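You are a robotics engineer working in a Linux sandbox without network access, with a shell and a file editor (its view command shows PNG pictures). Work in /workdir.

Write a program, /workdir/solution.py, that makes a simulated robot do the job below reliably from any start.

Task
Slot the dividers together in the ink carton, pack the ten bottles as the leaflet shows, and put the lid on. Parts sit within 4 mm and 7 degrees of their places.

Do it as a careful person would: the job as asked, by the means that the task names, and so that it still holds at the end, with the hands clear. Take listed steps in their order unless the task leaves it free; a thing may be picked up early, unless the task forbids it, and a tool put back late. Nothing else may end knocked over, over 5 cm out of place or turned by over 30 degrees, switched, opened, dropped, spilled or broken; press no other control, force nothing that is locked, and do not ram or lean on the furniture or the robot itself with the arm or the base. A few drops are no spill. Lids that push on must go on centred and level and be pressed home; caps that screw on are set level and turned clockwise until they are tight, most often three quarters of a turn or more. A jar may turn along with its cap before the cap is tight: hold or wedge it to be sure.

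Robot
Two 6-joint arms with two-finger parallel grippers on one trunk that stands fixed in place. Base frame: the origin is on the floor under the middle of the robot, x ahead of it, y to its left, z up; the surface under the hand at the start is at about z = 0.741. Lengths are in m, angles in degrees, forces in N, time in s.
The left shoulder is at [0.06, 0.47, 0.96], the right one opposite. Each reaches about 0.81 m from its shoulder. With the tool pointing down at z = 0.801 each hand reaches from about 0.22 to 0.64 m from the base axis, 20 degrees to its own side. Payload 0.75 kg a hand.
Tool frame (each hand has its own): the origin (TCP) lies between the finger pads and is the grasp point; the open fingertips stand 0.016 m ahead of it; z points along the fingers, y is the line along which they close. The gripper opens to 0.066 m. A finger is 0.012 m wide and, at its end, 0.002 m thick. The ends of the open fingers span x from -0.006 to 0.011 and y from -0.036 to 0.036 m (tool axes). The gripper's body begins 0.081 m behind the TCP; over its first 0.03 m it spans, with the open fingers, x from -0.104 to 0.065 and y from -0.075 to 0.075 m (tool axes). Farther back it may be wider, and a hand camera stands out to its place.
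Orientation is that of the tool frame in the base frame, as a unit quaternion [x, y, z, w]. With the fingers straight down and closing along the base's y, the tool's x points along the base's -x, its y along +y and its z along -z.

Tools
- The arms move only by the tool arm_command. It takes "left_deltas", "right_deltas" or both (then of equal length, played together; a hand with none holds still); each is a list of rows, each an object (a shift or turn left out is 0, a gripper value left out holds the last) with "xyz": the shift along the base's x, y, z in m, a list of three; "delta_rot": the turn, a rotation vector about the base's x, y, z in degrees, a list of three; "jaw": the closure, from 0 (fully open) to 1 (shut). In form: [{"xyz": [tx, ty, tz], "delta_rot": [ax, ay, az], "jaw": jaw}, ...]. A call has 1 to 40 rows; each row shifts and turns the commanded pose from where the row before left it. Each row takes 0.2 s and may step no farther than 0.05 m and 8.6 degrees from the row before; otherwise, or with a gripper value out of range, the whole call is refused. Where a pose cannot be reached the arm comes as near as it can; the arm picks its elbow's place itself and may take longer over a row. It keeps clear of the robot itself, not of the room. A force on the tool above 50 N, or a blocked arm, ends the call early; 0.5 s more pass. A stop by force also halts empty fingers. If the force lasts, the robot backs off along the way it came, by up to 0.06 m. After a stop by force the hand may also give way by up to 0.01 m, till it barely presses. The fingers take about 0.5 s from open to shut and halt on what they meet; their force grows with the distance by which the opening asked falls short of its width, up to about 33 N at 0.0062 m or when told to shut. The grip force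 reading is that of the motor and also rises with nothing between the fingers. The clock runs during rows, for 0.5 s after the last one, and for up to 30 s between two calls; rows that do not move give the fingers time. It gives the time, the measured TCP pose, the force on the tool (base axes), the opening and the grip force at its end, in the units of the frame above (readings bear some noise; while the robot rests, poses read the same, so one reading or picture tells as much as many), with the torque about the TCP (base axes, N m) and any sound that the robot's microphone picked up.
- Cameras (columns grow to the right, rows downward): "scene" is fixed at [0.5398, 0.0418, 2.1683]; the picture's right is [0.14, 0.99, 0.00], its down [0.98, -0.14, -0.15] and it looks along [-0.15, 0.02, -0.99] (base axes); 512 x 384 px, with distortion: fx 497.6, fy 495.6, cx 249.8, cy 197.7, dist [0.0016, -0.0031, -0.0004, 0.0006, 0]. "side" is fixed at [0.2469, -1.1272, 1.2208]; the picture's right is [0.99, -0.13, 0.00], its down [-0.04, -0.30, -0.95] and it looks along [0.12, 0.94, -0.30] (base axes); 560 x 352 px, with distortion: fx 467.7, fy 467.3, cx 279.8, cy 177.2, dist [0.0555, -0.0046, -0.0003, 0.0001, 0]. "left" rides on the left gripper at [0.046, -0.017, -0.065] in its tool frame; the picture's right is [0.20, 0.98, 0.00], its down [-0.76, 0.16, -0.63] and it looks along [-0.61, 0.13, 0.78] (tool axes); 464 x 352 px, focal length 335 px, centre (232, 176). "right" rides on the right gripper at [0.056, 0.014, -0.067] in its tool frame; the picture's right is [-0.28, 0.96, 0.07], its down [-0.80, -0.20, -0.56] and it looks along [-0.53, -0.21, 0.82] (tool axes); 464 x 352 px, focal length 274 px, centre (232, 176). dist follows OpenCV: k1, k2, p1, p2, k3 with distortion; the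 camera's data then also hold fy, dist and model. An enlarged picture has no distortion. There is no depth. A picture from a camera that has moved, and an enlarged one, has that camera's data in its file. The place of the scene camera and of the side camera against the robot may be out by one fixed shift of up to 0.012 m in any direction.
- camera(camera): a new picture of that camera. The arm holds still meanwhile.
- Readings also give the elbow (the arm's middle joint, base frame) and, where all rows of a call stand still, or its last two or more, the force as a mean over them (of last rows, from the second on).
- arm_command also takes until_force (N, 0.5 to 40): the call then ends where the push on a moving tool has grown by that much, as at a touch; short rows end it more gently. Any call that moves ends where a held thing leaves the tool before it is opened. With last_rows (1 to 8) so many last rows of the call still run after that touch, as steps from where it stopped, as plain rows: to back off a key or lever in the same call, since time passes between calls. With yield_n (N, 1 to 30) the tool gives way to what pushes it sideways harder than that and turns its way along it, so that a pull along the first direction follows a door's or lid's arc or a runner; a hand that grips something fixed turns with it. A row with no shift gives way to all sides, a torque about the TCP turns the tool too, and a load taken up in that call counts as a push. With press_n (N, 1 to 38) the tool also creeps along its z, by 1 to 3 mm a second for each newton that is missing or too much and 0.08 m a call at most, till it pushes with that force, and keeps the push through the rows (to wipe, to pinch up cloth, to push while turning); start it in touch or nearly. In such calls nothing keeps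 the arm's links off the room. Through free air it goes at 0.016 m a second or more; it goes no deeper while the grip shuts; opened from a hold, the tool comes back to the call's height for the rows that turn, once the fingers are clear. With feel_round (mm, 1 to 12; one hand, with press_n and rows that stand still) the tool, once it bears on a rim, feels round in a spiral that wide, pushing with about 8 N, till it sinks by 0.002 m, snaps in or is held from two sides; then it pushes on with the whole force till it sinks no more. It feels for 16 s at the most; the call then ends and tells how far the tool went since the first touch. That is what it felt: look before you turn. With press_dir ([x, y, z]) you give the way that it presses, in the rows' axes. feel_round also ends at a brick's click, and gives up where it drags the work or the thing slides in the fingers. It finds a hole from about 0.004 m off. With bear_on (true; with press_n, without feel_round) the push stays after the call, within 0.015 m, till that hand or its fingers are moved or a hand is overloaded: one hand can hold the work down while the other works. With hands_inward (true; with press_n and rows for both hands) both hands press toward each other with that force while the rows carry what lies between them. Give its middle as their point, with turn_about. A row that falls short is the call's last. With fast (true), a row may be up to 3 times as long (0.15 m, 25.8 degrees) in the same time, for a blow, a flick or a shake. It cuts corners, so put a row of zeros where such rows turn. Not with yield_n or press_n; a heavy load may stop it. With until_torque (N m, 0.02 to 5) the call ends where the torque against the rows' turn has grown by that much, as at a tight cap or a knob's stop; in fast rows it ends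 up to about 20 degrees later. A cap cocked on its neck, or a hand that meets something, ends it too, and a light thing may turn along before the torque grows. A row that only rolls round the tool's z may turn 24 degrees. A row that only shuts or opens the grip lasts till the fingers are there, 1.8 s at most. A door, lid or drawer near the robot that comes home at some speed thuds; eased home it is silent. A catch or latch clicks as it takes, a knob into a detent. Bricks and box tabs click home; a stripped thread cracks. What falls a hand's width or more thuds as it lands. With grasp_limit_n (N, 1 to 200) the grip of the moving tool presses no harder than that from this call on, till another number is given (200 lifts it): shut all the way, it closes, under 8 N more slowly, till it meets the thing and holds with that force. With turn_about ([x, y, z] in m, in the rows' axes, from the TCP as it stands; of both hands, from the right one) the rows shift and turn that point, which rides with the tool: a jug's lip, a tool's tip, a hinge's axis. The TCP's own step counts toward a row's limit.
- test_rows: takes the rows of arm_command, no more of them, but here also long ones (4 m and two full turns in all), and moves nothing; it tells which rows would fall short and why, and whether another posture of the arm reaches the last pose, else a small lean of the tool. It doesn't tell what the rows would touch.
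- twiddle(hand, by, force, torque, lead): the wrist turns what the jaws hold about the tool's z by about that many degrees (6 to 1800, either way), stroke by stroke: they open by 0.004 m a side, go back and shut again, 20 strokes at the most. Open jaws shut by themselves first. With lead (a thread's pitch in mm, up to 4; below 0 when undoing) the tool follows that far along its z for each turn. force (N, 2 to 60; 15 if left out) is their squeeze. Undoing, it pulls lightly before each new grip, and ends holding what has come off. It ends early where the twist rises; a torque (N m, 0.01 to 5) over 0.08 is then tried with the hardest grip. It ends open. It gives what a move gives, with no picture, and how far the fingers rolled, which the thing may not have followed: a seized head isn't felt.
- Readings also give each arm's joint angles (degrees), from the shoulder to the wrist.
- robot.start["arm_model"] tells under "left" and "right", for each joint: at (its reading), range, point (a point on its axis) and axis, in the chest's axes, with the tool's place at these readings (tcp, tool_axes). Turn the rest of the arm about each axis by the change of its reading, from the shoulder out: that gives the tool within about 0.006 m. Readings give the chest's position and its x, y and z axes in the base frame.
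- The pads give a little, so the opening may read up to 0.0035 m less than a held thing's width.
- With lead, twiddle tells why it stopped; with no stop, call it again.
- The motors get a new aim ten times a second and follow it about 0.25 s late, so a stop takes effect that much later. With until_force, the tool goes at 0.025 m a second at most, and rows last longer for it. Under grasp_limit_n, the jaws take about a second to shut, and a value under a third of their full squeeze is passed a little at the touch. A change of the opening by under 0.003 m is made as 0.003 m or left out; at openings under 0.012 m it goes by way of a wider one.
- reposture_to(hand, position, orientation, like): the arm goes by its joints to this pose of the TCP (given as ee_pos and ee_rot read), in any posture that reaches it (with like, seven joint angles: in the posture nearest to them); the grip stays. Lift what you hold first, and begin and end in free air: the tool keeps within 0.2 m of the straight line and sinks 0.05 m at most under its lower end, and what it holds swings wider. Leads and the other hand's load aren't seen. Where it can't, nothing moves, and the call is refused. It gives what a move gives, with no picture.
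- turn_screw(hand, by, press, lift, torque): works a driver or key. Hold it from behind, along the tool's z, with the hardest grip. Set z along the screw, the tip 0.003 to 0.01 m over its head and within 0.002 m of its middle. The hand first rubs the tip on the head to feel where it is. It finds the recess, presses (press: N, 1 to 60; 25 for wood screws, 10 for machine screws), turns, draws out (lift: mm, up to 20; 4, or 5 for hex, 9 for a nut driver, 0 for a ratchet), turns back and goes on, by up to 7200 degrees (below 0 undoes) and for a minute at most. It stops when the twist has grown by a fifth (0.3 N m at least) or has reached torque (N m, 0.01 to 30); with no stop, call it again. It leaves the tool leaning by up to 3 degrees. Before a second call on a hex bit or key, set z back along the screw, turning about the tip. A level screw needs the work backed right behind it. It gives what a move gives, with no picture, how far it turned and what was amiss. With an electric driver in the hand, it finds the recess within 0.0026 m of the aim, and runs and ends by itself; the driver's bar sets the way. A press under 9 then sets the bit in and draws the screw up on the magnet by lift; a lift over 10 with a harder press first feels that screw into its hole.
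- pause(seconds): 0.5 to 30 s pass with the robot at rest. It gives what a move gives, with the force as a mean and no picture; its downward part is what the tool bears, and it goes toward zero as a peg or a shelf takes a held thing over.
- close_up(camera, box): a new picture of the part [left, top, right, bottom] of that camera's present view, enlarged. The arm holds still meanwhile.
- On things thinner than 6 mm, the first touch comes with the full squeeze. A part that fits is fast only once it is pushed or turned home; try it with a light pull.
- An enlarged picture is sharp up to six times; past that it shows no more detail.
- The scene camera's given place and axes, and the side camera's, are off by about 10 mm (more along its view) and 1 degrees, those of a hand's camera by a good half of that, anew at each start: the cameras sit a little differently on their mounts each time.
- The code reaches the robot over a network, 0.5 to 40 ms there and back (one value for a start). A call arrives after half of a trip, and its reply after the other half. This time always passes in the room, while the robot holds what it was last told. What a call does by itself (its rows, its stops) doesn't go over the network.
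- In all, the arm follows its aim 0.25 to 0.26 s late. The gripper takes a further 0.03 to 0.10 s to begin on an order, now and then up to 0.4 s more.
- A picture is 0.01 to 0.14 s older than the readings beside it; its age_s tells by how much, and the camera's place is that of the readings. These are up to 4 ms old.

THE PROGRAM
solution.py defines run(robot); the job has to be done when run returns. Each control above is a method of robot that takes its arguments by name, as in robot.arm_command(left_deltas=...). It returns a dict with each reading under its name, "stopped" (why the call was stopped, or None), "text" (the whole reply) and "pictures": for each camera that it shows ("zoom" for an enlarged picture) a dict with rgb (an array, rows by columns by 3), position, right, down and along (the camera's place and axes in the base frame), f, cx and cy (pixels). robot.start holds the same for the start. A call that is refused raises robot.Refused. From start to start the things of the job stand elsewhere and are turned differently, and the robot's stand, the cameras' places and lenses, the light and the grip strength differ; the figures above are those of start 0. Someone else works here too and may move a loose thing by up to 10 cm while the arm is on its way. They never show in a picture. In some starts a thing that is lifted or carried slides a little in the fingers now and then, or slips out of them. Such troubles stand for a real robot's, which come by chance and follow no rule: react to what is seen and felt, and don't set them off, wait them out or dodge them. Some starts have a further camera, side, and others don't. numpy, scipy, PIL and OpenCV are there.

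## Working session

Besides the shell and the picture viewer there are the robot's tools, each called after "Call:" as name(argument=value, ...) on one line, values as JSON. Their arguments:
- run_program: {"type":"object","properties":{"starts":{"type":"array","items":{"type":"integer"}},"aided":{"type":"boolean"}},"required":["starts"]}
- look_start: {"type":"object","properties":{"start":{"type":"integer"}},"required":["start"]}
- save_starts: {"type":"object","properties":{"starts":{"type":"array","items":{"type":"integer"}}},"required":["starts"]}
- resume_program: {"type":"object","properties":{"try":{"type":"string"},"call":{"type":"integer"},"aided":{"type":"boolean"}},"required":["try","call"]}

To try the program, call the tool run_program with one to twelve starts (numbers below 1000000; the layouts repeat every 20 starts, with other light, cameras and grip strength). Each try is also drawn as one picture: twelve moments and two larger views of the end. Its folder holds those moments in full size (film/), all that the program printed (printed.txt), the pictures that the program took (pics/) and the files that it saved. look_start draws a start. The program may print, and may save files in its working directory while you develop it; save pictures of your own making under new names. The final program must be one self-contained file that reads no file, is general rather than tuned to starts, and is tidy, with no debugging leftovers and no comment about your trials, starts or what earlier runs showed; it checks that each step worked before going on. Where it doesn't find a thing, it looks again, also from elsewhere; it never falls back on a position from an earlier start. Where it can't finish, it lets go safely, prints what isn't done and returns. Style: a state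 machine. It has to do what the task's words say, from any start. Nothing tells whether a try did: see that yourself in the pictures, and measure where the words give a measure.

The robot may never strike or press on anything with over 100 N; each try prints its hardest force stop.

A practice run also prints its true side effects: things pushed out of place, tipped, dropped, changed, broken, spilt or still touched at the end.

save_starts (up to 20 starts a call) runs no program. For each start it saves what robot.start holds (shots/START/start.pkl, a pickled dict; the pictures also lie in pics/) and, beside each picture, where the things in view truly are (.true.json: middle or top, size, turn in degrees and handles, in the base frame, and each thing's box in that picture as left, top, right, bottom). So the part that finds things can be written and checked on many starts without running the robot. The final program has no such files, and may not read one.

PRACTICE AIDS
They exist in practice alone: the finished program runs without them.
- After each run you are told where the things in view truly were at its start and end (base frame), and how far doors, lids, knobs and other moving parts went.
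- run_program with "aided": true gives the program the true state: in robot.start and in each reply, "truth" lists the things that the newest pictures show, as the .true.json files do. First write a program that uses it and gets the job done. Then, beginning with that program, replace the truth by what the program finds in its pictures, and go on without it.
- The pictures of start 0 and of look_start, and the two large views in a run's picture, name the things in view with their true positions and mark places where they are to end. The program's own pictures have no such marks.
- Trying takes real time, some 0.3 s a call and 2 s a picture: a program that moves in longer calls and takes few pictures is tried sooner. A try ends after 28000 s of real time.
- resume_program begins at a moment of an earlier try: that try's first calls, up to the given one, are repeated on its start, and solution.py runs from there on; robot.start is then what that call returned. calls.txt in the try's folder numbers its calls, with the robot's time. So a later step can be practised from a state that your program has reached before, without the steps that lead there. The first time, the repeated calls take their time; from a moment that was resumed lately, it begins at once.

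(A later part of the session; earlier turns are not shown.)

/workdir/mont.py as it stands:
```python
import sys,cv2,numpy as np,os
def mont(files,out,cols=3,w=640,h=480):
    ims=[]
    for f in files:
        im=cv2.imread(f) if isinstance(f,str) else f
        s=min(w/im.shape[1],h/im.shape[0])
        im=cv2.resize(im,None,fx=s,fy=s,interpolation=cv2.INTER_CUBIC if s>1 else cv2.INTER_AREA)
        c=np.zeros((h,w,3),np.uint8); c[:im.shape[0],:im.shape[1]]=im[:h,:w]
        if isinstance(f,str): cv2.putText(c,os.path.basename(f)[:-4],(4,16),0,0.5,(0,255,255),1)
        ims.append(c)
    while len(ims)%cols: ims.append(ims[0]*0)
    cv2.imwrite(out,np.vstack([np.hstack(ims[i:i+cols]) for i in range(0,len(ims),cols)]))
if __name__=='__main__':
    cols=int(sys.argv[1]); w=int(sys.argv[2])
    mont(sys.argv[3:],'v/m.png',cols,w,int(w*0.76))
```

Call:
run_program(starts=[100,101,102,103,105,108,109,111,114,116,117,119], aided=true)

```text
start 100: the program ran to its end; ended at 10 s after 12 calls; force stops 0; side effects: none; picture: runs/010_start100/film.png
truly, at the start (base frame, m): ink carton middle [0.364, 0.111, 0.773], turned 127.0 degrees; long divider middle [0.363, 0.404, 0.778], turned 99.0 degrees; short divider middle [0.223, 0.381, 0.778], turned 99.0 degrees; short divider middle [0.254, 0.407, 0.778], turned 100.0 degrees; short divider middle [0.293, 0.392, 0.778], turned 99.0 degrees; short divider middle [0.328, 0.398, 0.778], turned 99.0 degrees; ink bottle middle [0.543, 0.066, 0.784], turned -74.0 degrees; ink bottle middle [0.256, -0.331, 0.784], turned 19.0 degrees; ink bottle middle [0.332, -0.07, 0.784], turned -104.0 degrees; ink bottle middle [0.424, -0.113, 0.784], turned -79.0 degrees; ink bottle middle [0.53, -0.238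, 0.784], turned 69.0 degrees; ink bottle middle [0.437, -0.214, 0.784], turned -76.0 degrees; ink bottle middle [0.534, -0.125, 0.784], turned -100.0 degrees; ink bottle middle [0.355, -0.122, 0.784], turned -165.0 degrees; ink bottle middle [0.252, -0.251, 0.784], turned -95.0 degrees; ink bottle middle [0.382, -0.339, 0.784], turned -117.0 degrees
truly, at the end (base frame, m): ink carton middle [0.364, 0.111, 0.773], turned 127.0 degrees; long divider middle [0.363, 0.404, 0.778], turned 99.0 degrees; short divider middle [0.223, 0.381, 0.778], turned 99.0 degrees; short divider middle [0.254, 0.407, 0.778], turned 100.0 degrees; short divider middle [0.293, 0.392, 0.778], turned 99.0 degrees; short divider middle [0.328, 0.398, 0.778], turned 99.0 degrees; ink bottle middle [0.543, 0.066, 0.784], turned -74.0 degrees; ink bottle middle [0.256, -0.331, 0.784], turned 19.0 degrees; ink bottle middle [0.332, -0.07, 0.784], turned -104.0 degrees; ink bottle middle [0.424, -0.113, 0.784], turned -79.0 degrees; ink bottle middle [0.53, -0.238, 0.784], turned 69.0 degrees; ink bottle middle [0.437, -0.214, 0.784], turned -76.0 degrees; ink bottle middle [0.534, -0.125, 0.784], turned -100.0 degrees; ink bottle middle [0.355, -0.122, 0.784], turned -165.0 degrees; ink bottle middle [0.252, -0.251, 0.784], turned -95.0 degrees; ink bottle middle [0.382, -0.339, 0.784], turned -117.0 degrees

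start 101: the program ran to its end; ended at 10 s after 12 calls; force stops 0; side effects: none; picture: runs/010_start101/film.png
truly, at the start (base frame, m): ink carton middle [0.481, 0.105, 0.76], turned 44.0 degrees; long divider middle [0.494, 0.354, 0.765], turned -96.0 degrees; short divider middle [0.359, 0.37, 0.765], turned 84.0 degrees; short divider middle [0.393, 0.366, 0.765], turned 84.0 degrees; short divider middle [0.427, 0.362, 0.765], turned 84.0 degrees; short divider middle [0.461, 0.358, 0.765], turned 84.0 degrees; ink bottle middle [0.434, -0.041, 0.771], turned -58.0 degrees; ink bottle middle [0.467, -0.173, 0.771], turned -138.0 degrees; ink bottle middle [0.636, -0.056, 0.771], turned -37.0 degrees; ink bottle middle [0.335, 0.191, 0.771], turned -95.0 degrees; ink bottle middle [0.547, -0.412, 0.771], turned 179.0 degrees; ink bottle middle [0.341, 0.009, 0.771], turned 54.0 degrees; ink bottle middle [0.521, -0.023, 0.771], turned -75.0 degrees; ink bottle middle [0.609, -0.29, 0.771], turned 94.0 degrees; ink bottle middle [0.634, 0.219, 0.771], turned -69.0 degrees; ink bottle middle [0.394, -0.204, 0.771], turned -35.0 degrees
truly, at the end (base frame, m): ink carton middle [0.481, 0.105, 0.76], turned 44.0 degrees; long divider middle [0.494, 0.354, 0.765], turned -96.0 degrees; short divider middle [0.359, 0.37, 0.765], turned 84.0 degrees; short divider middle [0.393, 0.366, 0.765], turned 84.0 degrees; short divider middle [0.427, 0.362, 0.765], turned 84.0 degrees; short divider middle [0.461, 0.358, 0.765], turned 84.0 degrees; ink bottle middle [0.434, -0.041, 0.771], turned -58.0 degrees; ink bottle middle [0.467, -0.173, 0.771], turned -138.0 degrees; ink bottle middle [0.636, -0.056, 0.771], turned -37.0 degrees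; ink bottle middle [0.335, 0.191, 0.771], turned -95.0 degrees; ink bottle middle [0.547, -0.412, 0.771], turned 179.0 degrees; ink bottle middle [0.341, 0.009, 0.771], turned 54.0 degrees; ink bottle middle [0.521, -0.023, 0.771], turned -75.0 degrees; ink bottle middle [0.609, -0.29, 0.771], turned 94.0 degrees; ink bottle middle [0.634, 0.219, 0.771], turned -69.0 degrees; ink bottle middle [0.394, -0.204, 0.771], turned -35.0 degrees

start 102: the program ran to its end; ended at 10 s after 12 calls; force stops 0; side effects: none; picture: runs/010_start102/film.png
truly, at the start (base frame, m): ink carton middle [0.409, 0.069, 0.774], turned -111.0 degrees; long divider middle [0.37, 0.396, 0.779], turned 113.0 degrees; short divider middle [0.238, 0.34, 0.779], turned 112.0 degrees; short divider middle [0.271, 0.354, 0.779], turned 113.0 degrees; short divider middle [0.304, 0.368, 0.779], turned 113.0 degrees; short divider middle [0.337, 0.382, 0.779], turned 113.0 degrees; ink bottle middle [0.412, -0.17, 0.785], turned -10.0 degrees; ink bottle middle [0.475, -0.305, 0.785], turned -176.0 degrees; ink bottle middle [0.267, -0.402, 0.785], turned 58.0 degrees; ink bottle middle [0.252, -0.115, 0.785], turned -37.0 degrees; ink bottle middle [0.249, 0.149, 0.785], turned 111.0 degrees; ink bottle middle [0.349, -0.146, 0.785], turned 51.0 degrees; ink bottle middle [0.494, -0.051, 0.785], turned 115.0 degrees; ink bottle middle [0.3, 0.047, 0.785], turned 96.0 degrees; ink bottle middle [0.291, -0.258, 0.785], turned 119.0 degrees; ink bottle middle [0.221, 0.032, 0.785], turned -168.0 degrees
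truly, at the end (base frame, m): ink carton middle [0.409, 0.069, 0.774], turned -111.0 degrees; long divider middle [0.37, 0.396, 0.779], turned 113.0 degrees; short divider middle [0.238, 0.34, 0.779], turned 112.0 degrees; short divider middle [0.271, 0.354, 0.779], turned 113.0 degrees; short divider middle [0.304, 0.368, 0.779], turned 113.0 degrees; short divider middle [0.337, 0.382, 0.779], turned 113.0 degrees; ink bottle middle [0.412, -0.17, 0.785], turned -10.0 degrees; ink bottle middle [0.475, -0.305, 0.785], turned -176.0 degrees; ink bottle middle [0.267, -0.402, 0.785], turned 58.0 degrees; ink bottle middle [0.252, -0.115, 0.785], turned -37.0 degrees; ink bottle middle [0.249, 0.149, 0.785], turned 111.0 degrees; ink bottle middle [0.349, -0.146, 0.785], turned 51.0 degrees; ink bottle middle [0.494, -0.051, 0.785], turned 115.0 degrees; ink bottle middle [0.3, 0.047, 0.785], turned 96.0 degrees; ink bottle middle [0.291, -0.258, 0.785], turned 119.0 degrees; ink bottle middle [0.221, 0.032, 0.785], turned -168.0 degrees

start 103: the program ran to its end; ended at 10 s after 12 calls; force stops 0; side effects: none; picture: runs/010_start103/film.png
truly, at the start (base frame, m): ink carton middle [0.377, -0.018, 0.764], turned -6.0 degrees; long divider middle [0.379, 0.218, 0.769], turned 83.0 degrees; short divider middle [0.241, 0.236, 0.769], turned 83.0 degrees; short divider middle [0.276, 0.231, 0.769], turned -96.0 degrees; short divider middle [0.31, 0.227, 0.769], turned 83.0 degrees; short divider middle [0.345, 0.222, 0.769], turned 83.0 degrees; ink bottle middle [0.259, -0.138, 0.775], turned -127.0 degrees; ink bottle middle [0.375, -0.141, 0.775], turned 167.0 degrees; ink bottle middle [0.362, -0.435, 0.775], turned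 126.0 degrees; ink bottle middle [0.281, 0.083, 0.775], turned -115.0 degrees; ink bottle middle [0.405, -0.251, 0.775], turned 135.0 degrees; ink bottle middle [0.528, -0.253, 0.775], turned 90.0 degrees; ink bottle middle [0.311, -0.424, 0.775], turned -48.0 degrees; ink bottle middle [0.249, -0.311, 0.775], turned 18.0 degrees; ink bottle middle [0.325, -0.187, 0.775], turned -143.0 degrees; ink bottle middle [0.461, -0.105, 0.775], turned -97.0 degrees
truly, at the end (base frame, m): ink carton middle [0.377, -0.018, 0.764], turned -6.0 degrees; long divider middle [0.379, 0.218, 0.769], turned 83.0 degrees; short divider middle [0.241, 0.236, 0.769], turned 83.0 degrees; short divider middle [0.276, 0.231, 0.769], turned -96.0 degrees; short divider middle [0.31, 0.227, 0.769], turned 83.0 degrees; short divider middle [0.345, 0.222, 0.769], turned 83.0 degrees; ink bottle middle [0.259, -0.138, 0.775], turned -127.0 degrees; ink bottle middle [0.375, -0.141, 0.775], turned 167.0 degrees; ink bottle middle [0.362, -0.435, 0.775], turned 126.0 degrees; ink bottle middle [0.281, 0.083, 0.775], turned -115.0 degrees; ink bottle middle [0.405, -0.251, 0.775], turned 135.0 degrees; ink bottle middle [0.528, -0.253, 0.775], turned 90.0 degrees; ink bottle middle [0.311, -0.424, 0.775], turned -48.0 degrees; ink bottle middle [0.249, -0.311, 0.775], turned 18.0 degrees; ink bottle middle [0.325, -0.187, 0.775], turned -143.0 degrees; ink bottle middle [0.461, -0.105, 0.775], turned -97.0 degrees

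start 105: the program ran to its end; ended at 10 s after 12 calls; force stops 0; side effects: none; picture: runs/010_start105/film.png
truly, at the start (base frame, m): ink carton middle [0.508, 0.197, 0.763], turned -3.0 degrees; long divider middle [0.458, 0.456, 0.768], turned 64.0 degrees; short divider middle [0.331, 0.517, 0.768], turned -116.0 degrees; short divider middle [0.363, 0.502, 0.768], turned 64.0 degrees; short divider middle [0.395, 0.487, 0.768], turned 64.0 degrees; short divider middle [0.426, 0.471, 0.768], turned 64.0 degrees; ink bottle middle [0.461, -0.198, 0.774], turned 30.0 degrees; ink bottle middle [0.634, 0.015, 0.774], turned -45.0 degrees; ink bottle middle [0.667, -0.182, 0.774], turned -175.0 degrees; ink bottle middle [0.451, -0.346, 0.774], turned -56.0 degrees; ink bottle middle [0.345, 0.164, 0.774], turned -137.0 degrees; ink bottle middle [0.66, -0.05, 0.774], turned 163.0 degrees; ink bottle middle [0.457, 0.029, 0.774], turned -50.0 degrees; ink bottle middle [0.372, -0.172, 0.774], turned 91.0 degrees; ink bottle middle [0.375, -0.009, 0.774], turned 94.0 degrees; ink bottle middle [0.362, -0.226, 0.774], turned -152.0 degrees
truly, at the end (base frame, m): ink carton middle [0.508, 0.197, 0.763], turned -3.0 degrees; long divider middle [0.458, 0.456, 0.768], turned 64.0 degrees; short divider middle [0.331, 0.517, 0.768], turned -116.0 degrees; short divider middle [0.363, 0.502, 0.768], turned 64.0 degrees; short divider middle [0.395, 0.487, 0.768], turned 64.0 degrees; short divider middle [0.426, 0.471, 0.768], turned 64.0 degrees; ink bottle middle [0.461, -0.198, 0.774], turned 30.0 degrees; ink bottle middle [0.634, 0.015, 0.774], turned -45.0 degrees; ink bottle middle [0.667, -0.182, 0.774], turned -175.0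 degrees; ink bottle middle [0.451, -0.346, 0.774], turned -56.0 degrees; ink bottle middle [0.345, 0.164, 0.774], turned -137.0 degrees; ink bottle middle [0.66, -0.05, 0.774], turned 163.0 degrees; ink bottle middle [0.457, 0.029, 0.774], turned -50.0 degrees; ink bottle middle [0.372, -0.172, 0.774], turned 91.0 degrees; ink bottle middle [0.375, -0.009, 0.774], turned 94.0 degrees; ink bottle middle [0.362, -0.226, 0.774], turned -152.0 degrees

start 108: the program ran to its end; ended at 10 s after 12 calls; force stops 0; side effects: none; picture: runs/010_start108/film.png
truly, at the start (base frame, m): ink carton middle [0.546, 0.006, 0.768], turned -94.0 degrees; long divider middle [0.44, 0.219, 0.773], turned 60.0 degrees; short divider middle [0.316, 0.289, 0.773], turned -120.0 degrees; short divider middle [0.347, 0.272, 0.773], turned 60.0 degrees; short divider middle [0.378, 0.254, 0.773], turned 60.0 degrees; short divider middle [0.409, 0.236, 0.773], turned 60.0 degrees; ink bottle middle [0.553, -0.271, 0.779], turned 39.0 degrees; ink bottle middle [0.428, -0.035, 0.779], turned 11.0 degrees; ink bottle middle [0.302, -0.118, 0.779], turned 88.0 degrees; ink bottle middle [0.349, -0.259, 0.779], turned 169.0 degrees; ink bottle middle [0.394, 0.043, 0.779], turned 178.0 degrees; ink bottle middle [0.479, -0.161, 0.779], turned 81.0 degrees; ink bottle middle [0.328, -0.003, 0.779], turned 77.0 degrees; ink bottle middle [0.423, -0.259, 0.779], turned -161.0 degrees; ink bottle middle [0.416, -0.183, 0.779], turned -150.0 degrees; ink bottle middle [0.431, -0.114, 0.779], turned -29.0 degrees
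truly, at the end (base frame, m): ink carton middle [0.546, 0.006, 0.768], turned -94.0 degrees; long divider middle [0.44, 0.219, 0.773], turned 60.0 degrees; short divider middle [0.316, 0.289, 0.773], turned -120.0 degrees; short divider middle [0.347, 0.272, 0.773], turned 60.0 degrees; short divider middle [0.378, 0.254, 0.773], turned 60.0 degrees; short divider middle [0.409, 0.236, 0.773], turned 60.0 degrees; ink bottle middle [0.553, -0.271, 0.779], turned 39.0 degrees; ink bottle middle [0.428, -0.035, 0.779], turned 11.0 degrees; ink bottle middle [0.302, -0.118, 0.779], turned 88.0 degrees; ink bottle middle [0.349, -0.259, 0.779], turned 169.0 degrees; ink bottle middle [0.394, 0.043, 0.779], turned 178.0 degrees; ink bottle middle [0.479, -0.161, 0.779], turned 81.0 degrees; ink bottle middle [0.328, -0.003, 0.779], turned 77.0 degrees; ink bottle middle [0.423, -0.259, 0.779], turned -161.0 degrees; ink bottle middle [0.416, -0.183, 0.779], turned -150.0 degrees; ink bottle middle [0.431, -0.114, 0.779], turned -29.0 degrees

start 109: the program ran to its end; ended at 10 s after 12 calls; force stops 0; side effects: none; picture: runs/010_start109/film.png
truly, at the start (base frame, m): ink carton middle [0.401, 0.13, 0.767], turned -6.0 degrees; long divider middle [0.467, 0.289, 0.772], turned 78.0 degrees; short divider middle [0.333, 0.316, 0.772], turned 79.0 degrees; short divider middle [0.366, 0.309, 0.772], turned 79.0 degrees; short divider middle [0.4, 0.302, 0.772], turned 79.0 degrees; short divider middle [0.433, 0.295, 0.772], turned 79.0 degrees; ink bottle middle [0.318, -0.184, 0.777], turned 2.0 degrees; ink bottle middle [0.268, -0.272, 0.777], turned -175.0 degrees; ink bottle middle [0.551, 0.083, 0.777], turned 23.0 degrees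; ink bottle middle [0.321, -0.054, 0.777], turned 152.0 degrees; ink bottle middle [0.486, -0.279, 0.777], turned 44.0 degrees; ink bottle middle [0.257, -0.14, 0.777], turned 68.0 degrees; ink bottle middle [0.427, -0.145, 0.777], turned -149.0 degrees; ink bottle middle [0.414, 0.017, 0.777], turned 34.0 degrees; ink bottle middle [0.259, -0.219, 0.777], turned 87.0 degrees; ink bottle middle [0.263, 0.018, 0.777], turned 5.0 degrees
truly, at the end (base frame, m): ink carton middle [0.401, 0.13, 0.767], turned -6.0 degrees; long divider middle [0.467, 0.289, 0.772], turned 78.0 degrees; short divider middle [0.333, 0.316, 0.772], turned 79.0 degrees; short divider middle [0.366, 0.309, 0.772], turned 79.0 degrees; short divider middle [0.4, 0.302, 0.772], turned 79.0 degrees; short divider middle [0.433, 0.295, 0.772], turned 79.0 degrees; ink bottle middle [0.318, -0.184, 0.777], turned 2.0 degrees; ink bottle middle [0.268, -0.272, 0.777], turned -175.0 degrees; ink bottle middle [0.551, 0.083, 0.777], turned 23.0 degrees; ink bottle middle [0.321, -0.054, 0.777], turned 152.0 degrees; ink bottle middle [0.486, -0.279, 0.777], turned 44.0 degrees; ink bottle middle [0.257, -0.14, 0.777], turned 68.0 degrees; ink bottle middle [0.427, -0.145, 0.777], turned -149.0 degrees; ink bottle middle [0.414, 0.017, 0.777], turned 34.0 degrees; ink bottle middle [0.259, -0.219, 0.777], turned 87.0 degrees; ink bottle middle [0.263, 0.018, 0.777], turned 5.0 degrees

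start 111: the program ran to its end; ended at 10 s after 12 calls; force stops 0; side effects: none; picture: runs/010_start111/film.png
truly, at the start (base frame, m): ink carton middle [0.485, 0.207, 0.768], turned 53.0 degrees; long divider middle [0.349, 0.41, 0.772], turned 91.0 degrees; short divider middle [0.215, 0.408, 0.772], turned 91.0 degrees; short divider middle [0.249, 0.409, 0.772], turned 91.0 degrees; short divider middle [0.282, 0.409, 0.772], turned 91.0 degrees; short divider middle [0.316, 0.41, 0.772], turned 91.0 degrees; ink bottle middle [0.565, -0.346, 0.778], turned 44.0 degrees; ink bottle middle [0.347, 0.176, 0.778], turned 80.0 degrees; ink bottle middle [0.526, -0.206, 0.778], turned 177.0 degrees; ink bottle middle [0.29, -0.018, 0.778], turned 8.0 degrees; ink bottle middle [0.305, -0.307, 0.778], turned 54.0 degrees; ink bottle middle [0.359, -0.185, 0.778], turned 135.0 degrees; ink bottle middle [0.302, -0.098, 0.778], turned 38.0 degrees; ink bottle middle [0.299, 0.039, 0.778], turned -4.0 degrees; ink bottle middle [0.44, -0.127, 0.778], turned -129.0 degrees; ink bottle middle [0.294, 0.164, 0.778], turned -175.0 degrees
truly, at the end (base frame, m): ink carton middle [0.485, 0.207, 0.768], turned 53.0 degrees; long divider middle [0.349, 0.41, 0.772], turned 91.0 degrees; short divider middle [0.215, 0.408, 0.772], turned 91.0 degrees; short divider middle [0.249, 0.409, 0.772], turned 91.0 degrees; short divider middle [0.282, 0.409, 0.772], turned 91.0 degrees; short divider middle [0.316, 0.41, 0.772], turned 91.0 degrees; ink bottle middle [0.565, -0.346, 0.778], turned 44.0 degrees; ink bottle middle [0.347, 0.176, 0.778], turned 80.0 degrees; ink bottle middle [0.526, -0.206, 0.778], turned 177.0 degrees; ink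 bottle middle [0.29, -0.018, 0.778], turned 8.0 degrees; ink bottle middle [0.305, -0.307, 0.778], turned 54.0 degrees; ink bottle middle [0.359, -0.185, 0.778], turned 135.0 degrees; ink bottle middle [0.302, -0.098, 0.778], turned 38.0 degrees; ink bottle middle [0.299, 0.039, 0.778], turned -4.0 degrees; ink bottle middle [0.44, -0.127, 0.778], turned -129.0 degrees; ink bottle middle [0.294, 0.164, 0.778], turned -175.0 degrees

start 114: the program ran to its end; ended at 10 s after 12 calls; force stops 0; side effects: none; picture: runs/010_start114/film.png
truly, at the start (base frame, m): ink carton middle [0.446, 0.028, 0.768], turned -85.0 degrees; long divider middle [0.403, 0.359, 0.773], turned 123.0 degrees; short divider middle [0.288, 0.285, 0.773], turned 123.0 degrees; short divider middle [0.317, 0.303, 0.773], turned 123.0 degrees; short divider middle [0.346, 0.322, 0.773], turned 123.0 degrees; short divider middle [0.374, 0.34, 0.773], turned 123.0 degrees; ink bottle middle [0.447, -0.169, 0.779], turned -138.0 degrees; ink bottle middle [0.297, -0.385, 0.779], turned 131.0 degrees; ink bottle middle [0.464, -0.328, 0.779], turned 54.0 degrees; ink bottle middle [0.393, -0.149, 0.779], turned -86.0 degrees; ink bottle middle [0.29, -0.03, 0.779], turned 24.0 degrees; ink bottle middle [0.587, -0.121, 0.779], turned -98.0 degrees; ink bottle middle [0.304, 0.166, 0.779], turned 136.0 degrees; ink bottle middle [0.341, -0.258, 0.779], turned -59.0 degrees; ink bottle middle [0.51, -0.241, 0.779], turned 175.0 degrees; ink bottle middle [0.554, 0.052, 0.779], turned 70.0 degrees
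truly, at the end (base frame, m): ink carton middle [0.446, 0.028, 0.768], turned -85.0 degrees; long divider middle [0.403, 0.359, 0.773], turned 123.0 degrees; short divider middle [0.288, 0.285, 0.773], turned 123.0 degrees; short divider middle [0.317, 0.303, 0.773], turned 123.0 degrees; short divider middle [0.346, 0.322, 0.773], turned 123.0 degrees; short divider middle [0.374, 0.34, 0.773], turned 123.0 degrees; ink bottle middle [0.447, -0.169, 0.779], turned -138.0 degrees; ink bottle middle [0.297, -0.385, 0.779], turned 131.0 degrees; ink bottle middle [0.464, -0.328, 0.779], turned 54.0 degrees; ink bottle middle [0.393, -0.149, 0.779], turned -86.0 degrees; ink bottle middle [0.29, -0.03, 0.779], turned 24.0 degrees; ink bottle middle [0.587, -0.121, 0.779], turned -98.0 degrees; ink bottle middle [0.304, 0.166, 0.779], turned 136.0 degrees; ink bottle middle [0.341, -0.258, 0.779], turned -59.0 degrees; ink bottle middle [0.51, -0.241, 0.779], turned 175.0 degrees; ink bottle middle [0.554, 0.052, 0.779], turned 70.0 degrees

start 116: the program ran to its end; ended at 10 s after 12 calls; force stops 0; side effects: none; picture: runs/010_start116/film.png
truly, at the start (base frame, m): ink carton middle [0.42, 0.185, 0.76], turned -62.0 degrees; long divider middle [0.419, 0.459, 0.765], turned 69.0 degrees; short divider middle [0.293, 0.509, 0.765], turned 69.0 degrees; short divider middle [0.324, 0.496, 0.765], turned 69.0 degrees; short divider middle [0.356, 0.484, 0.765], turned 69.0 degrees; short divider middle [0.387, 0.472, 0.765], turned 69.0 degrees; ink bottle middle [0.34, -0.346, 0.77], turned -152.0 degrees; ink bottle middle [0.389, -0.062, 0.77], turned -93.0 degrees; ink bottle middle [0.284, -0.112, 0.77], turned -12.0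 degrees; ink bottle middle [0.392, -0.174, 0.77], turned -5.0 degrees; ink bottle middle [0.512, -0.016, 0.77], turned -55.0 degrees; ink bottle middle [0.612, -0.122, 0.77], turned -159.0 degrees; ink bottle middle [0.314, 0.052, 0.77], turned 23.0 degrees; ink bottle middle [0.337, -0.073, 0.77], turned -121.0 degrees; ink bottle middle [0.526, -0.175, 0.77], turned -35.0 degrees; ink bottle middle [0.489, -0.358, 0.77], turned 139.0 degrees
truly, at the end (base frame, m): ink carton middle [0.42, 0.185, 0.76], turned -62.0 degrees; long divider middle [0.419, 0.459, 0.765], turned 69.0 degrees; short divider middle [0.293, 0.509, 0.765], turned 69.0 degrees; short divider middle [0.324, 0.496, 0.765], turned 69.0 degrees; short divider middle [0.356, 0.484, 0.765], turned 69.0 degrees; short divider middle [0.387, 0.472, 0.765], turned 69.0 degrees; ink bottle middle [0.34, -0.346, 0.77], turned -152.0 degrees; ink bottle middle [0.389, -0.062, 0.77], turned -93.0 degrees; ink bottle middle [0.284, -0.112, 0.77], turned -12.0 degrees; ink bottle middle [0.392, -0.174, 0.77], turned -5.0 degrees; ink bottle middle [0.512, -0.016, 0.77], turned -55.0 degrees; ink bottle middle [0.612, -0.122, 0.77], turned -159.0 degrees; ink bottle middle [0.314, 0.052, 0.77], turned 23.0 degrees; ink bottle middle [0.337, -0.073, 0.77], turned -121.0 degrees; ink bottle middle [0.526, -0.175, 0.77], turned -35.0 degrees; ink bottle middle [0.489, -0.358, 0.77], turned 139.0 degrees

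start 117: the program ran to its end; ended at 10 s after 12 calls; force stops 0; side effects: none; picture: runs/010_start117/film.png
truly, at the start (base frame, m): ink carton middle [0.517, 0.184, 0.771], turned 14.0 degrees; long divider middle [0.422, 0.425, 0.776], turned 67.0 degrees; short divider middle [0.298, 0.477, 0.776], turned 67.0 degrees; short divider middle [0.329, 0.464, 0.776], turned 67.0 degrees; short divider middle [0.36, 0.451, 0.776], turned -113.0 degrees; short divider middle [0.391, 0.438, 0.776], turned 67.0 degrees; ink bottle middle [0.429, -0.368, 0.782], turned 173.0 degrees; ink bottle middle [0.494, -0.112, 0.782], turned 128.0 degrees; ink bottle middle [0.473, -0.183, 0.782], turned 27.0 degrees; ink bottle middle [0.423, 0.002, 0.782], turned 84.0 degrees; ink bottle middle [0.34, -0.026, 0.782], turned -63.0 degrees; ink bottle middle [0.277, -0.356, 0.782], turned 75.0 degrees; ink bottle middle [0.583, -0.254, 0.782], turned 147.0 degrees; ink bottle middle [0.302, -0.197, 0.782], turned -129.0 degrees; ink bottle middle [0.293, -0.094, 0.782], turned -167.0 degrees; ink bottle middle [0.383, -0.408, 0.782], turned -28.0 degrees
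truly, at the end (base frame, m): ink carton middle [0.517, 0.184, 0.771], turned 14.0 degrees; long divider middle [0.422, 0.425, 0.776], turned 67.0 degrees; short divider middle [0.298, 0.477, 0.776], turned 67.0 degrees; short divider middle [0.329, 0.464, 0.776], turned 67.0 degrees; short divider middle [0.36, 0.451, 0.776], turned -113.0 degrees; short divider middle [0.391, 0.438, 0.776], turned 67.0 degrees; ink bottle middle [0.429, -0.368, 0.782], turned 173.0 degrees; ink bottle middle [0.494, -0.112, 0.782], turned 128.0 degrees; ink bottle middle [0.473, -0.183, 0.782], turned 27.0 degrees; ink bottle middle [0.423, 0.002, 0.782], turned 84.0 degrees; ink bottle middle [0.34, -0.026, 0.782], turned -63.0 degrees; ink bottle middle [0.277, -0.356, 0.782], turned 75.0 degrees; ink bottle middle [0.583, -0.254, 0.782], turned 147.0 degrees; ink bottle middle [0.302, -0.197, 0.782], turned -129.0 degrees; ink bottle middle [0.293, -0.094, 0.782], turned -167.0 degrees; ink bottle middle [0.383, -0.408, 0.782], turned -28.0 degrees

start 119: the program ran to its end; ended at 10 s after 12 calls; force stops 0; side effects: none; picture: runs/010_start119/film.png
truly, at the start (base frame, m): ink carton middle [0.547, 0.117, 0.766], turned 8.0 degrees; long divider middle [0.512, 0.364, 0.771], turned 77.0 degrees; short divider middle [0.377, 0.394, 0.771], turned 77.0 degrees; short divider middle [0.411, 0.387, 0.771], turned 77.0 degrees; short divider middle [0.444, 0.379, 0.771], turned 77.0 degrees; short divider middle [0.478, 0.372, 0.771], turned 76.0 degrees; ink bottle middle [0.555, -0.079, 0.776], turned 124.0 degrees; ink bottle middle [0.641, -0.075, 0.776], turned 69.0 degrees; ink bottle middle [0.388, 0.004, 0.776], turned -42.0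 degrees; ink bottle middle [0.361, -0.382, 0.776], turned 7.0 degrees; ink bottle middle [0.57, -0.241, 0.776], turned -18.0 degrees; ink bottle middle [0.405, -0.233, 0.776], turned -13.0 degrees; ink bottle middle [0.631, -0.365, 0.776], turned -171.0 degrees; ink bottle middle [0.419, -0.106, 0.776], turned 54.0 degrees; ink bottle middle [0.517, -0.143, 0.776], turned -163.0 degrees; ink bottle middle [0.504, -0.23, 0.776], turned -112.0 degrees
truly, at the end (base frame, m): ink carton middle [0.547, 0.117, 0.766], turned 8.0 degrees; long divider middle [0.512, 0.364, 0.771], turned 77.0 degrees; short divider middle [0.377, 0.394, 0.771], turned 77.0 degrees; short divider middle [0.411, 0.387, 0.771], turned 77.0 degrees; short divider middle [0.444, 0.379, 0.771], turned 77.0 degrees; short divider middle [0.478, 0.372, 0.771], turned 76.0 degrees; ink bottle middle [0.555, -0.079, 0.776], turned 124.0 degrees; ink bottle middle [0.641, -0.075, 0.776], turned 69.0 degrees; ink bottle middle [0.388, 0.004, 0.776], turned -42.0 degrees; ink bottle middle [0.361, -0.382, 0.776], turned 7.0 degrees; ink bottle middle [0.57, -0.241, 0.776], turned -18.0 degrees; ink bottle middle [0.405, -0.233, 0.776], turned -13.0 degrees; ink bottle middle [0.631, -0.365, 0.776], turned -171.0 degrees; ink bottle middle [0.419, -0.106, 0.776], turned 54.0 degrees; ink bottle middle [0.517, -0.143, 0.776], turned -163.0 degrees; ink bottle middle [0.504, -0.23, 0.776], turned -112.0 degrees
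```

```bash
cd /workdir && cat > /tmp/a.py <<'E'
import pickle,glob,json,numpy as np
for fn in sorted(glob.glob('/workdir/runs/010*/survey.pkl')):
    d=pickle.load(open(fn,'rb'))
    print(fn[-16:-11],len(d['cams']),[t['size'][0] for t in d['truth'] if t['name']=='ink carton'],[list(t.values()) for t in d['truth'] if t['name'] not in ('ink bottle','ink carton','long divider','short divider')])
S=[]
for i in range(20):
    d=json.load(open(f'/workdir/shots/{i}/pics/000_scene.true.json'))['things']
    S.append(d[0]['size']+d[1]['size']+d[2]['size']+d[-1]['size']+[d[1]['centre'][2]-d[0]['centre'][2]])
S=np.array(S); print((S.sum(0)/S[:,0].sum()*220).round(2))
print([(p['f'],p['cx'],p['cy']) for p in pickle.load(open(fn,'rb'))['tiles']])
E
python3 /tmp/a.py; python3 mont.py 3 400 runs/010_start102/pics/*zoom.png
```

```text
rt100 4 [0.221] []
rt101 4 [0.212] []
rt102 4 [0.224] []
rt103 4 [0.217] []
rt105 4 [0.22] []
rt108 4 [0.222] []
rt109 4 [0.213] []
rt111 4 [0.209] []
rt114 4 [0.212] []
rt116 4 [0.21] []
rt117 4 [0.209] []
rt119 4 [0.214] []
[220.    90.25  62.93 212.58   3.07  56.89  82.93   3.07  56.89  37.25
  37.25  84.47   4.96]
[(1408.7, 723.8, 566.0), (1411.4, 237.9, 566.3), (1400.8, -246.7, 565.2), (1417.8, 726.0, 201.6), (1420.2, 238.2, 201.3), (1406.5, -247.5, 201.6), (1414.9, 725.3, -164.4), (1416.6, 237.8, -164.6), (1403.2, -246.9, -162.7)]
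```

View /workdir/v/m.png

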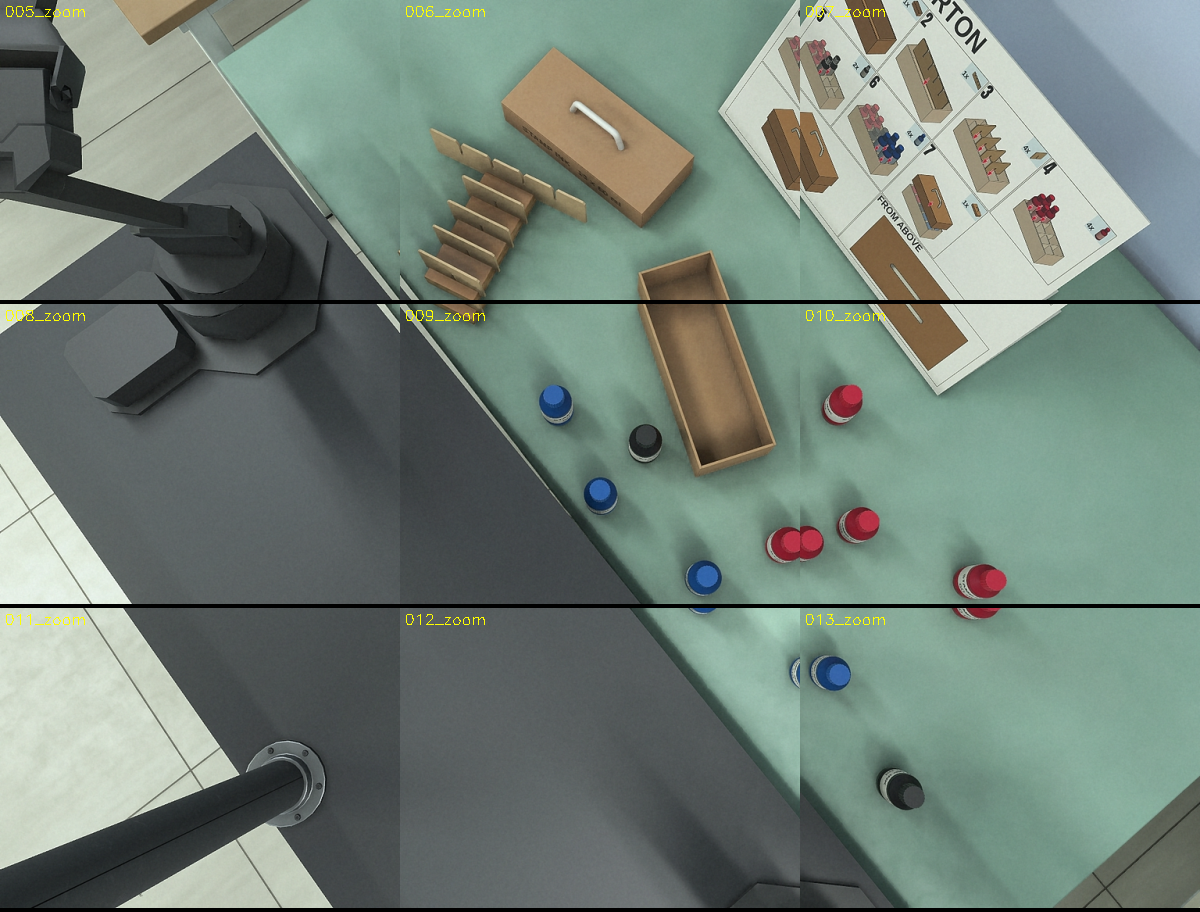

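```bash
cd /workdir && ls && ls dev runs && cat dev/kin0.py && cat dev/arm1.py
```

```text
dev
mont.py
pics
runs
shots
solution.py
start0
v
dev:
__pycache__
arm1.py
exp_aided1.py
kin0.py

runs:
002_start0
003_start13
004_start0
005_start0
005_start3
006_start0
006_start113
006_start22
006_start47
007_start22
007_start47
008_start47
009_start47
010_start100
010_start101
010_start102
010_start103
010_start105
010_start108
010_start109
010_start111
010_start114
010_start116
010_start117
010_start119
import numpy as np
from scipy.spatial.transform import Rotation as Ro
def rx(a): c,s=np.cos(a),np.sin(a); return np.array([[1,0,0],[0,c,-s],[0,s,c]])
def ry(a): c,s=np.cos(a),np.sin(a); return np.array([[c,0,s],[0,1,0],[-s,0,c]])
def rz(a): c,s=np.cos(a),np.sin(a); return np.array([[c,-s,0],[s,c,0],[0,0,1]])
def T(R=np.eye(3),p=(0,0,0)):
    M=np.eye(4); M[:3,:3]=R; M[:3,3]=p; return M
D=np.pi/180
TOOL=np.array([[0,0,1],[0,1,0],[-1,0,0.]])
SG={'left':np.array([-1,1,1,-1,1,-1]),'right':np.ones(6)}
def qread(r,h): return np.array(r[h+'_joint angles'])[[0,1,3,4,5,6]]*D*SG[h]
def sh(h): return np.array([0.06,0.47 if h=='left' else -0.47,0.96])
def frames(q,h,L=(0.05955,0.3,0.3,0.1998)):
    R1=rz(q[0]);R2=R1@ry(q[1]);s=sh(h);e=s+R2@[L[0],0,L[1]]
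    R3=R2@ry(q[2]-np.pi/2);w=e+R3@[L[2],0,0]
    R4=R3@rx(q[3]);R5=R4@ry(q[4]);R6=R5@rx(q[5])
    return [s,s,e,w,w,w],[R1[:,2],R2[:,1],R3[:,1],R4[:,0],R5[:,1],R6[:,0]],T(R6@TOOL,w+R6@[L[3],0,0])
def fk(q,h,L=(0.05955,0.3,0.3,0.1998)): return frames(q,h,L)[2]
def pose(r,h): return T(Ro.from_quat(r[h+'_ee_rot']).as_matrix(),r[h+'_ee_pos'])
DOWN=np.diag([-1.,1,-1])
def down(yaw): return rz(yaw)@DOWN
class Arm:
    def __init__(s,robot,h): s.robot=robot;s.h=h;s.cmd=pose(robot.start,h);s.r=robot.start
    def go(s,M,jaw=None,step=0.03,hold=0,**kw):
        d=M[:3,3]-s.cmd[:3,3]; w=Ro.from_matrix(M[:3,:3]@s.cmd[:3,:3].T).as_rotvec()/D
        n=int(max(1,np.ceil(np.linalg.norm(d)/step),np.ceil(np.linalg.norm(w)/8)))
        row={'xyz':(d/n).tolist(),'delta_rot':(w/n).tolist()}
        if jaw is not None: row['jaw']=jaw
        s.r=s.robot.arm_command(**{s.h+'_deltas':[row]*n+[{}]*hold},**kw); s.cmd=M.copy()
        if s.r['stopped']: print('STOP',s.r['stopped'])
        return s.r
def ik(M,h):
    w=M[:3,3]-0.1998*M[:3,2]-sh(h); q1=np.arctan2(w[1],w[0]); r=np.hypot(w[0],w[1]); d=np.hypot(r,w[2])
    a=np.hypot(0.05955,0.3); b=0.3; k=np.arctan2(0.05955,0.3)
    if d>a+b: return None
    al=np.arccos((a*a+d*d-b*b)/(2*a*d)); be=np.arccos((a*a+b*b-d*d)/(2*a*b))
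    q2=np.pi/2-np.arctan2(w[2],r)-al-k; q3=np.pi-be+k
    R=(rz(q1)@ry(q2+q3-np.pi/2)).T@M[:3,:3]@TOOL.T
    q5=np.arccos(np.clip(R[0,0],-1,1)); q4=np.arctan2(R[1,0],-R[2,0]); q6=np.arctan2(R[0,1],R[0,2])
    return np.array([q1,q2,q3,q4,q5,q6])
from kin0 import *
SLACK=np.array([0.2,1.6,0.8,0.3,0.5,0.3])*D
def rv(R): return Ro.from_matrix(R).as_rotvec()
def rot(v): return Ro.from_rotvec(v).as_matrix()
inv=np.linalg.inv
class Arm:
    def __init__(s,robot,h,off,base,brot):
        s.robot=robot;s.h=h;s.r=robot.start
        s.off=np.array(off)*D; Rb=rot(np.r_[brot,0]*D); s.B=T(Rb,sh(h)-Rb@sh(h)+np.array(base)*1e-3)
        s.cmd=T(DOWN,robot.start[h+'_ee_pos']); s.side=np.zeros(6); s.aim=ik(s.cmd,h); s.goal=s.pose(); s.n=0
    def q(s):
        M=fk(qread(s.r,s.h),s.h); M[:3,3]=s.r[s.h+'_ee_pos']; return ik(M,s.h)
    def pose(s): return s.B@fk(s.q()+s.off,s.h)
    def solve(s,M): return ik(inv(s.B)@M,s.h)-s.off
    def send(s,qs,jaw=None,hold=0,**kw):
        rows=[]
        for q in qs:
            dq=q-s.aim; s.side=np.where(np.abs(dq)>0.03*D,np.sign(dq),s.side); s.aim=q
            M=fk(q+s.side*SLACK*0.45,s.h)
            rows.append({'xyz':(M[:3,3]-s.cmd[:3,3]).tolist(),'delta_rot':(rv(M[:3,:3]@s.cmd[:3,:3].T)/D).tolist()}); s.cmd=M
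        if jaw is not None: rows[0]['jaw']=jaw
        rows+=[{}]*hold
        for i in range(0,len(rows),40):
            s.r=s.robot.arm_command(**{s.h+'_deltas':rows[i:i+40]},**kw); s.n+=1
            x=[l for l in s.r['text'].split('\n') if not l.startswith(('left_','right_','chest','time')) and 'allow' not in l]
            if x: print(x)
            if s.r['stopped']: raise RuntimeError('stop')
        return s.r
    def line(s,M,step=0.03,free=True,**kw):
        A=s.pose() if free else s.goal; d=M[:3,3]-A[:3,3]; w=rv(M[:3,:3]@A[:3,:3].T)
        n=int(max(1,np.ceil(np.linalg.norm(d)/step),np.ceil(np.linalg.norm(w)/D/6.5)))
        s.goal=M; bias=s.aim-s.q() if free else s.aim-s.solve(A)
        return s.send([s.solve(T(rot(w*k/n)@A[:3,:3],A[:3,3]+d*k/n))+bias for k in range(1,n+1)],**kw)
    def jaw(s,j,**kw): return s.send([s.aim],jaw=j,hold=2,**kw)
    def err(s,tip):
        P=s.pose(); t=np.r_[tip,1]
        return np.r_[(s.goal@t-P@t)[:3],rv(s.goal[:3,:3]@P[:3,:3].T)]
    def settle(s,tip=(0,0,0),tol=(0.7,0.7,2,0.7,0.7,0.5),n=10,log=None):
        tol=np.array(tol)*[1e-3,1e-3,1e-3,D,D,D]
        for i in range(n):
            e=s.err(tip)
            if log: print('  ',s.h,i,(e/[1e-3,1e-3,1e-3,D,D,D]).round(1),file=log)
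            if np.linalg.norm(e[:3])>0.02: raise RuntimeError('blocked')
            e[2]=0
            if np.all(np.abs(e)<tol): return True
            P,A,M=frames(s.q(),s.h); p=(M@np.r_[tip,1])[:3]
            J=np.array([np.r_[np.cross(a,p-o),a] for o,a in zip(P,A)]).T/tol[:,None]
            lam=np.diag(1/(np.array([1.5,0.01,1,1.5,1.5,2])*D)**2)
            dq=np.linalg.solve(J.T@J+lam,J.T@(e/tol))
            s.send([s.aim+dq*0.8])
        return False
def up(M,d): N=M.copy(); N[2,3]+=d; return N
```

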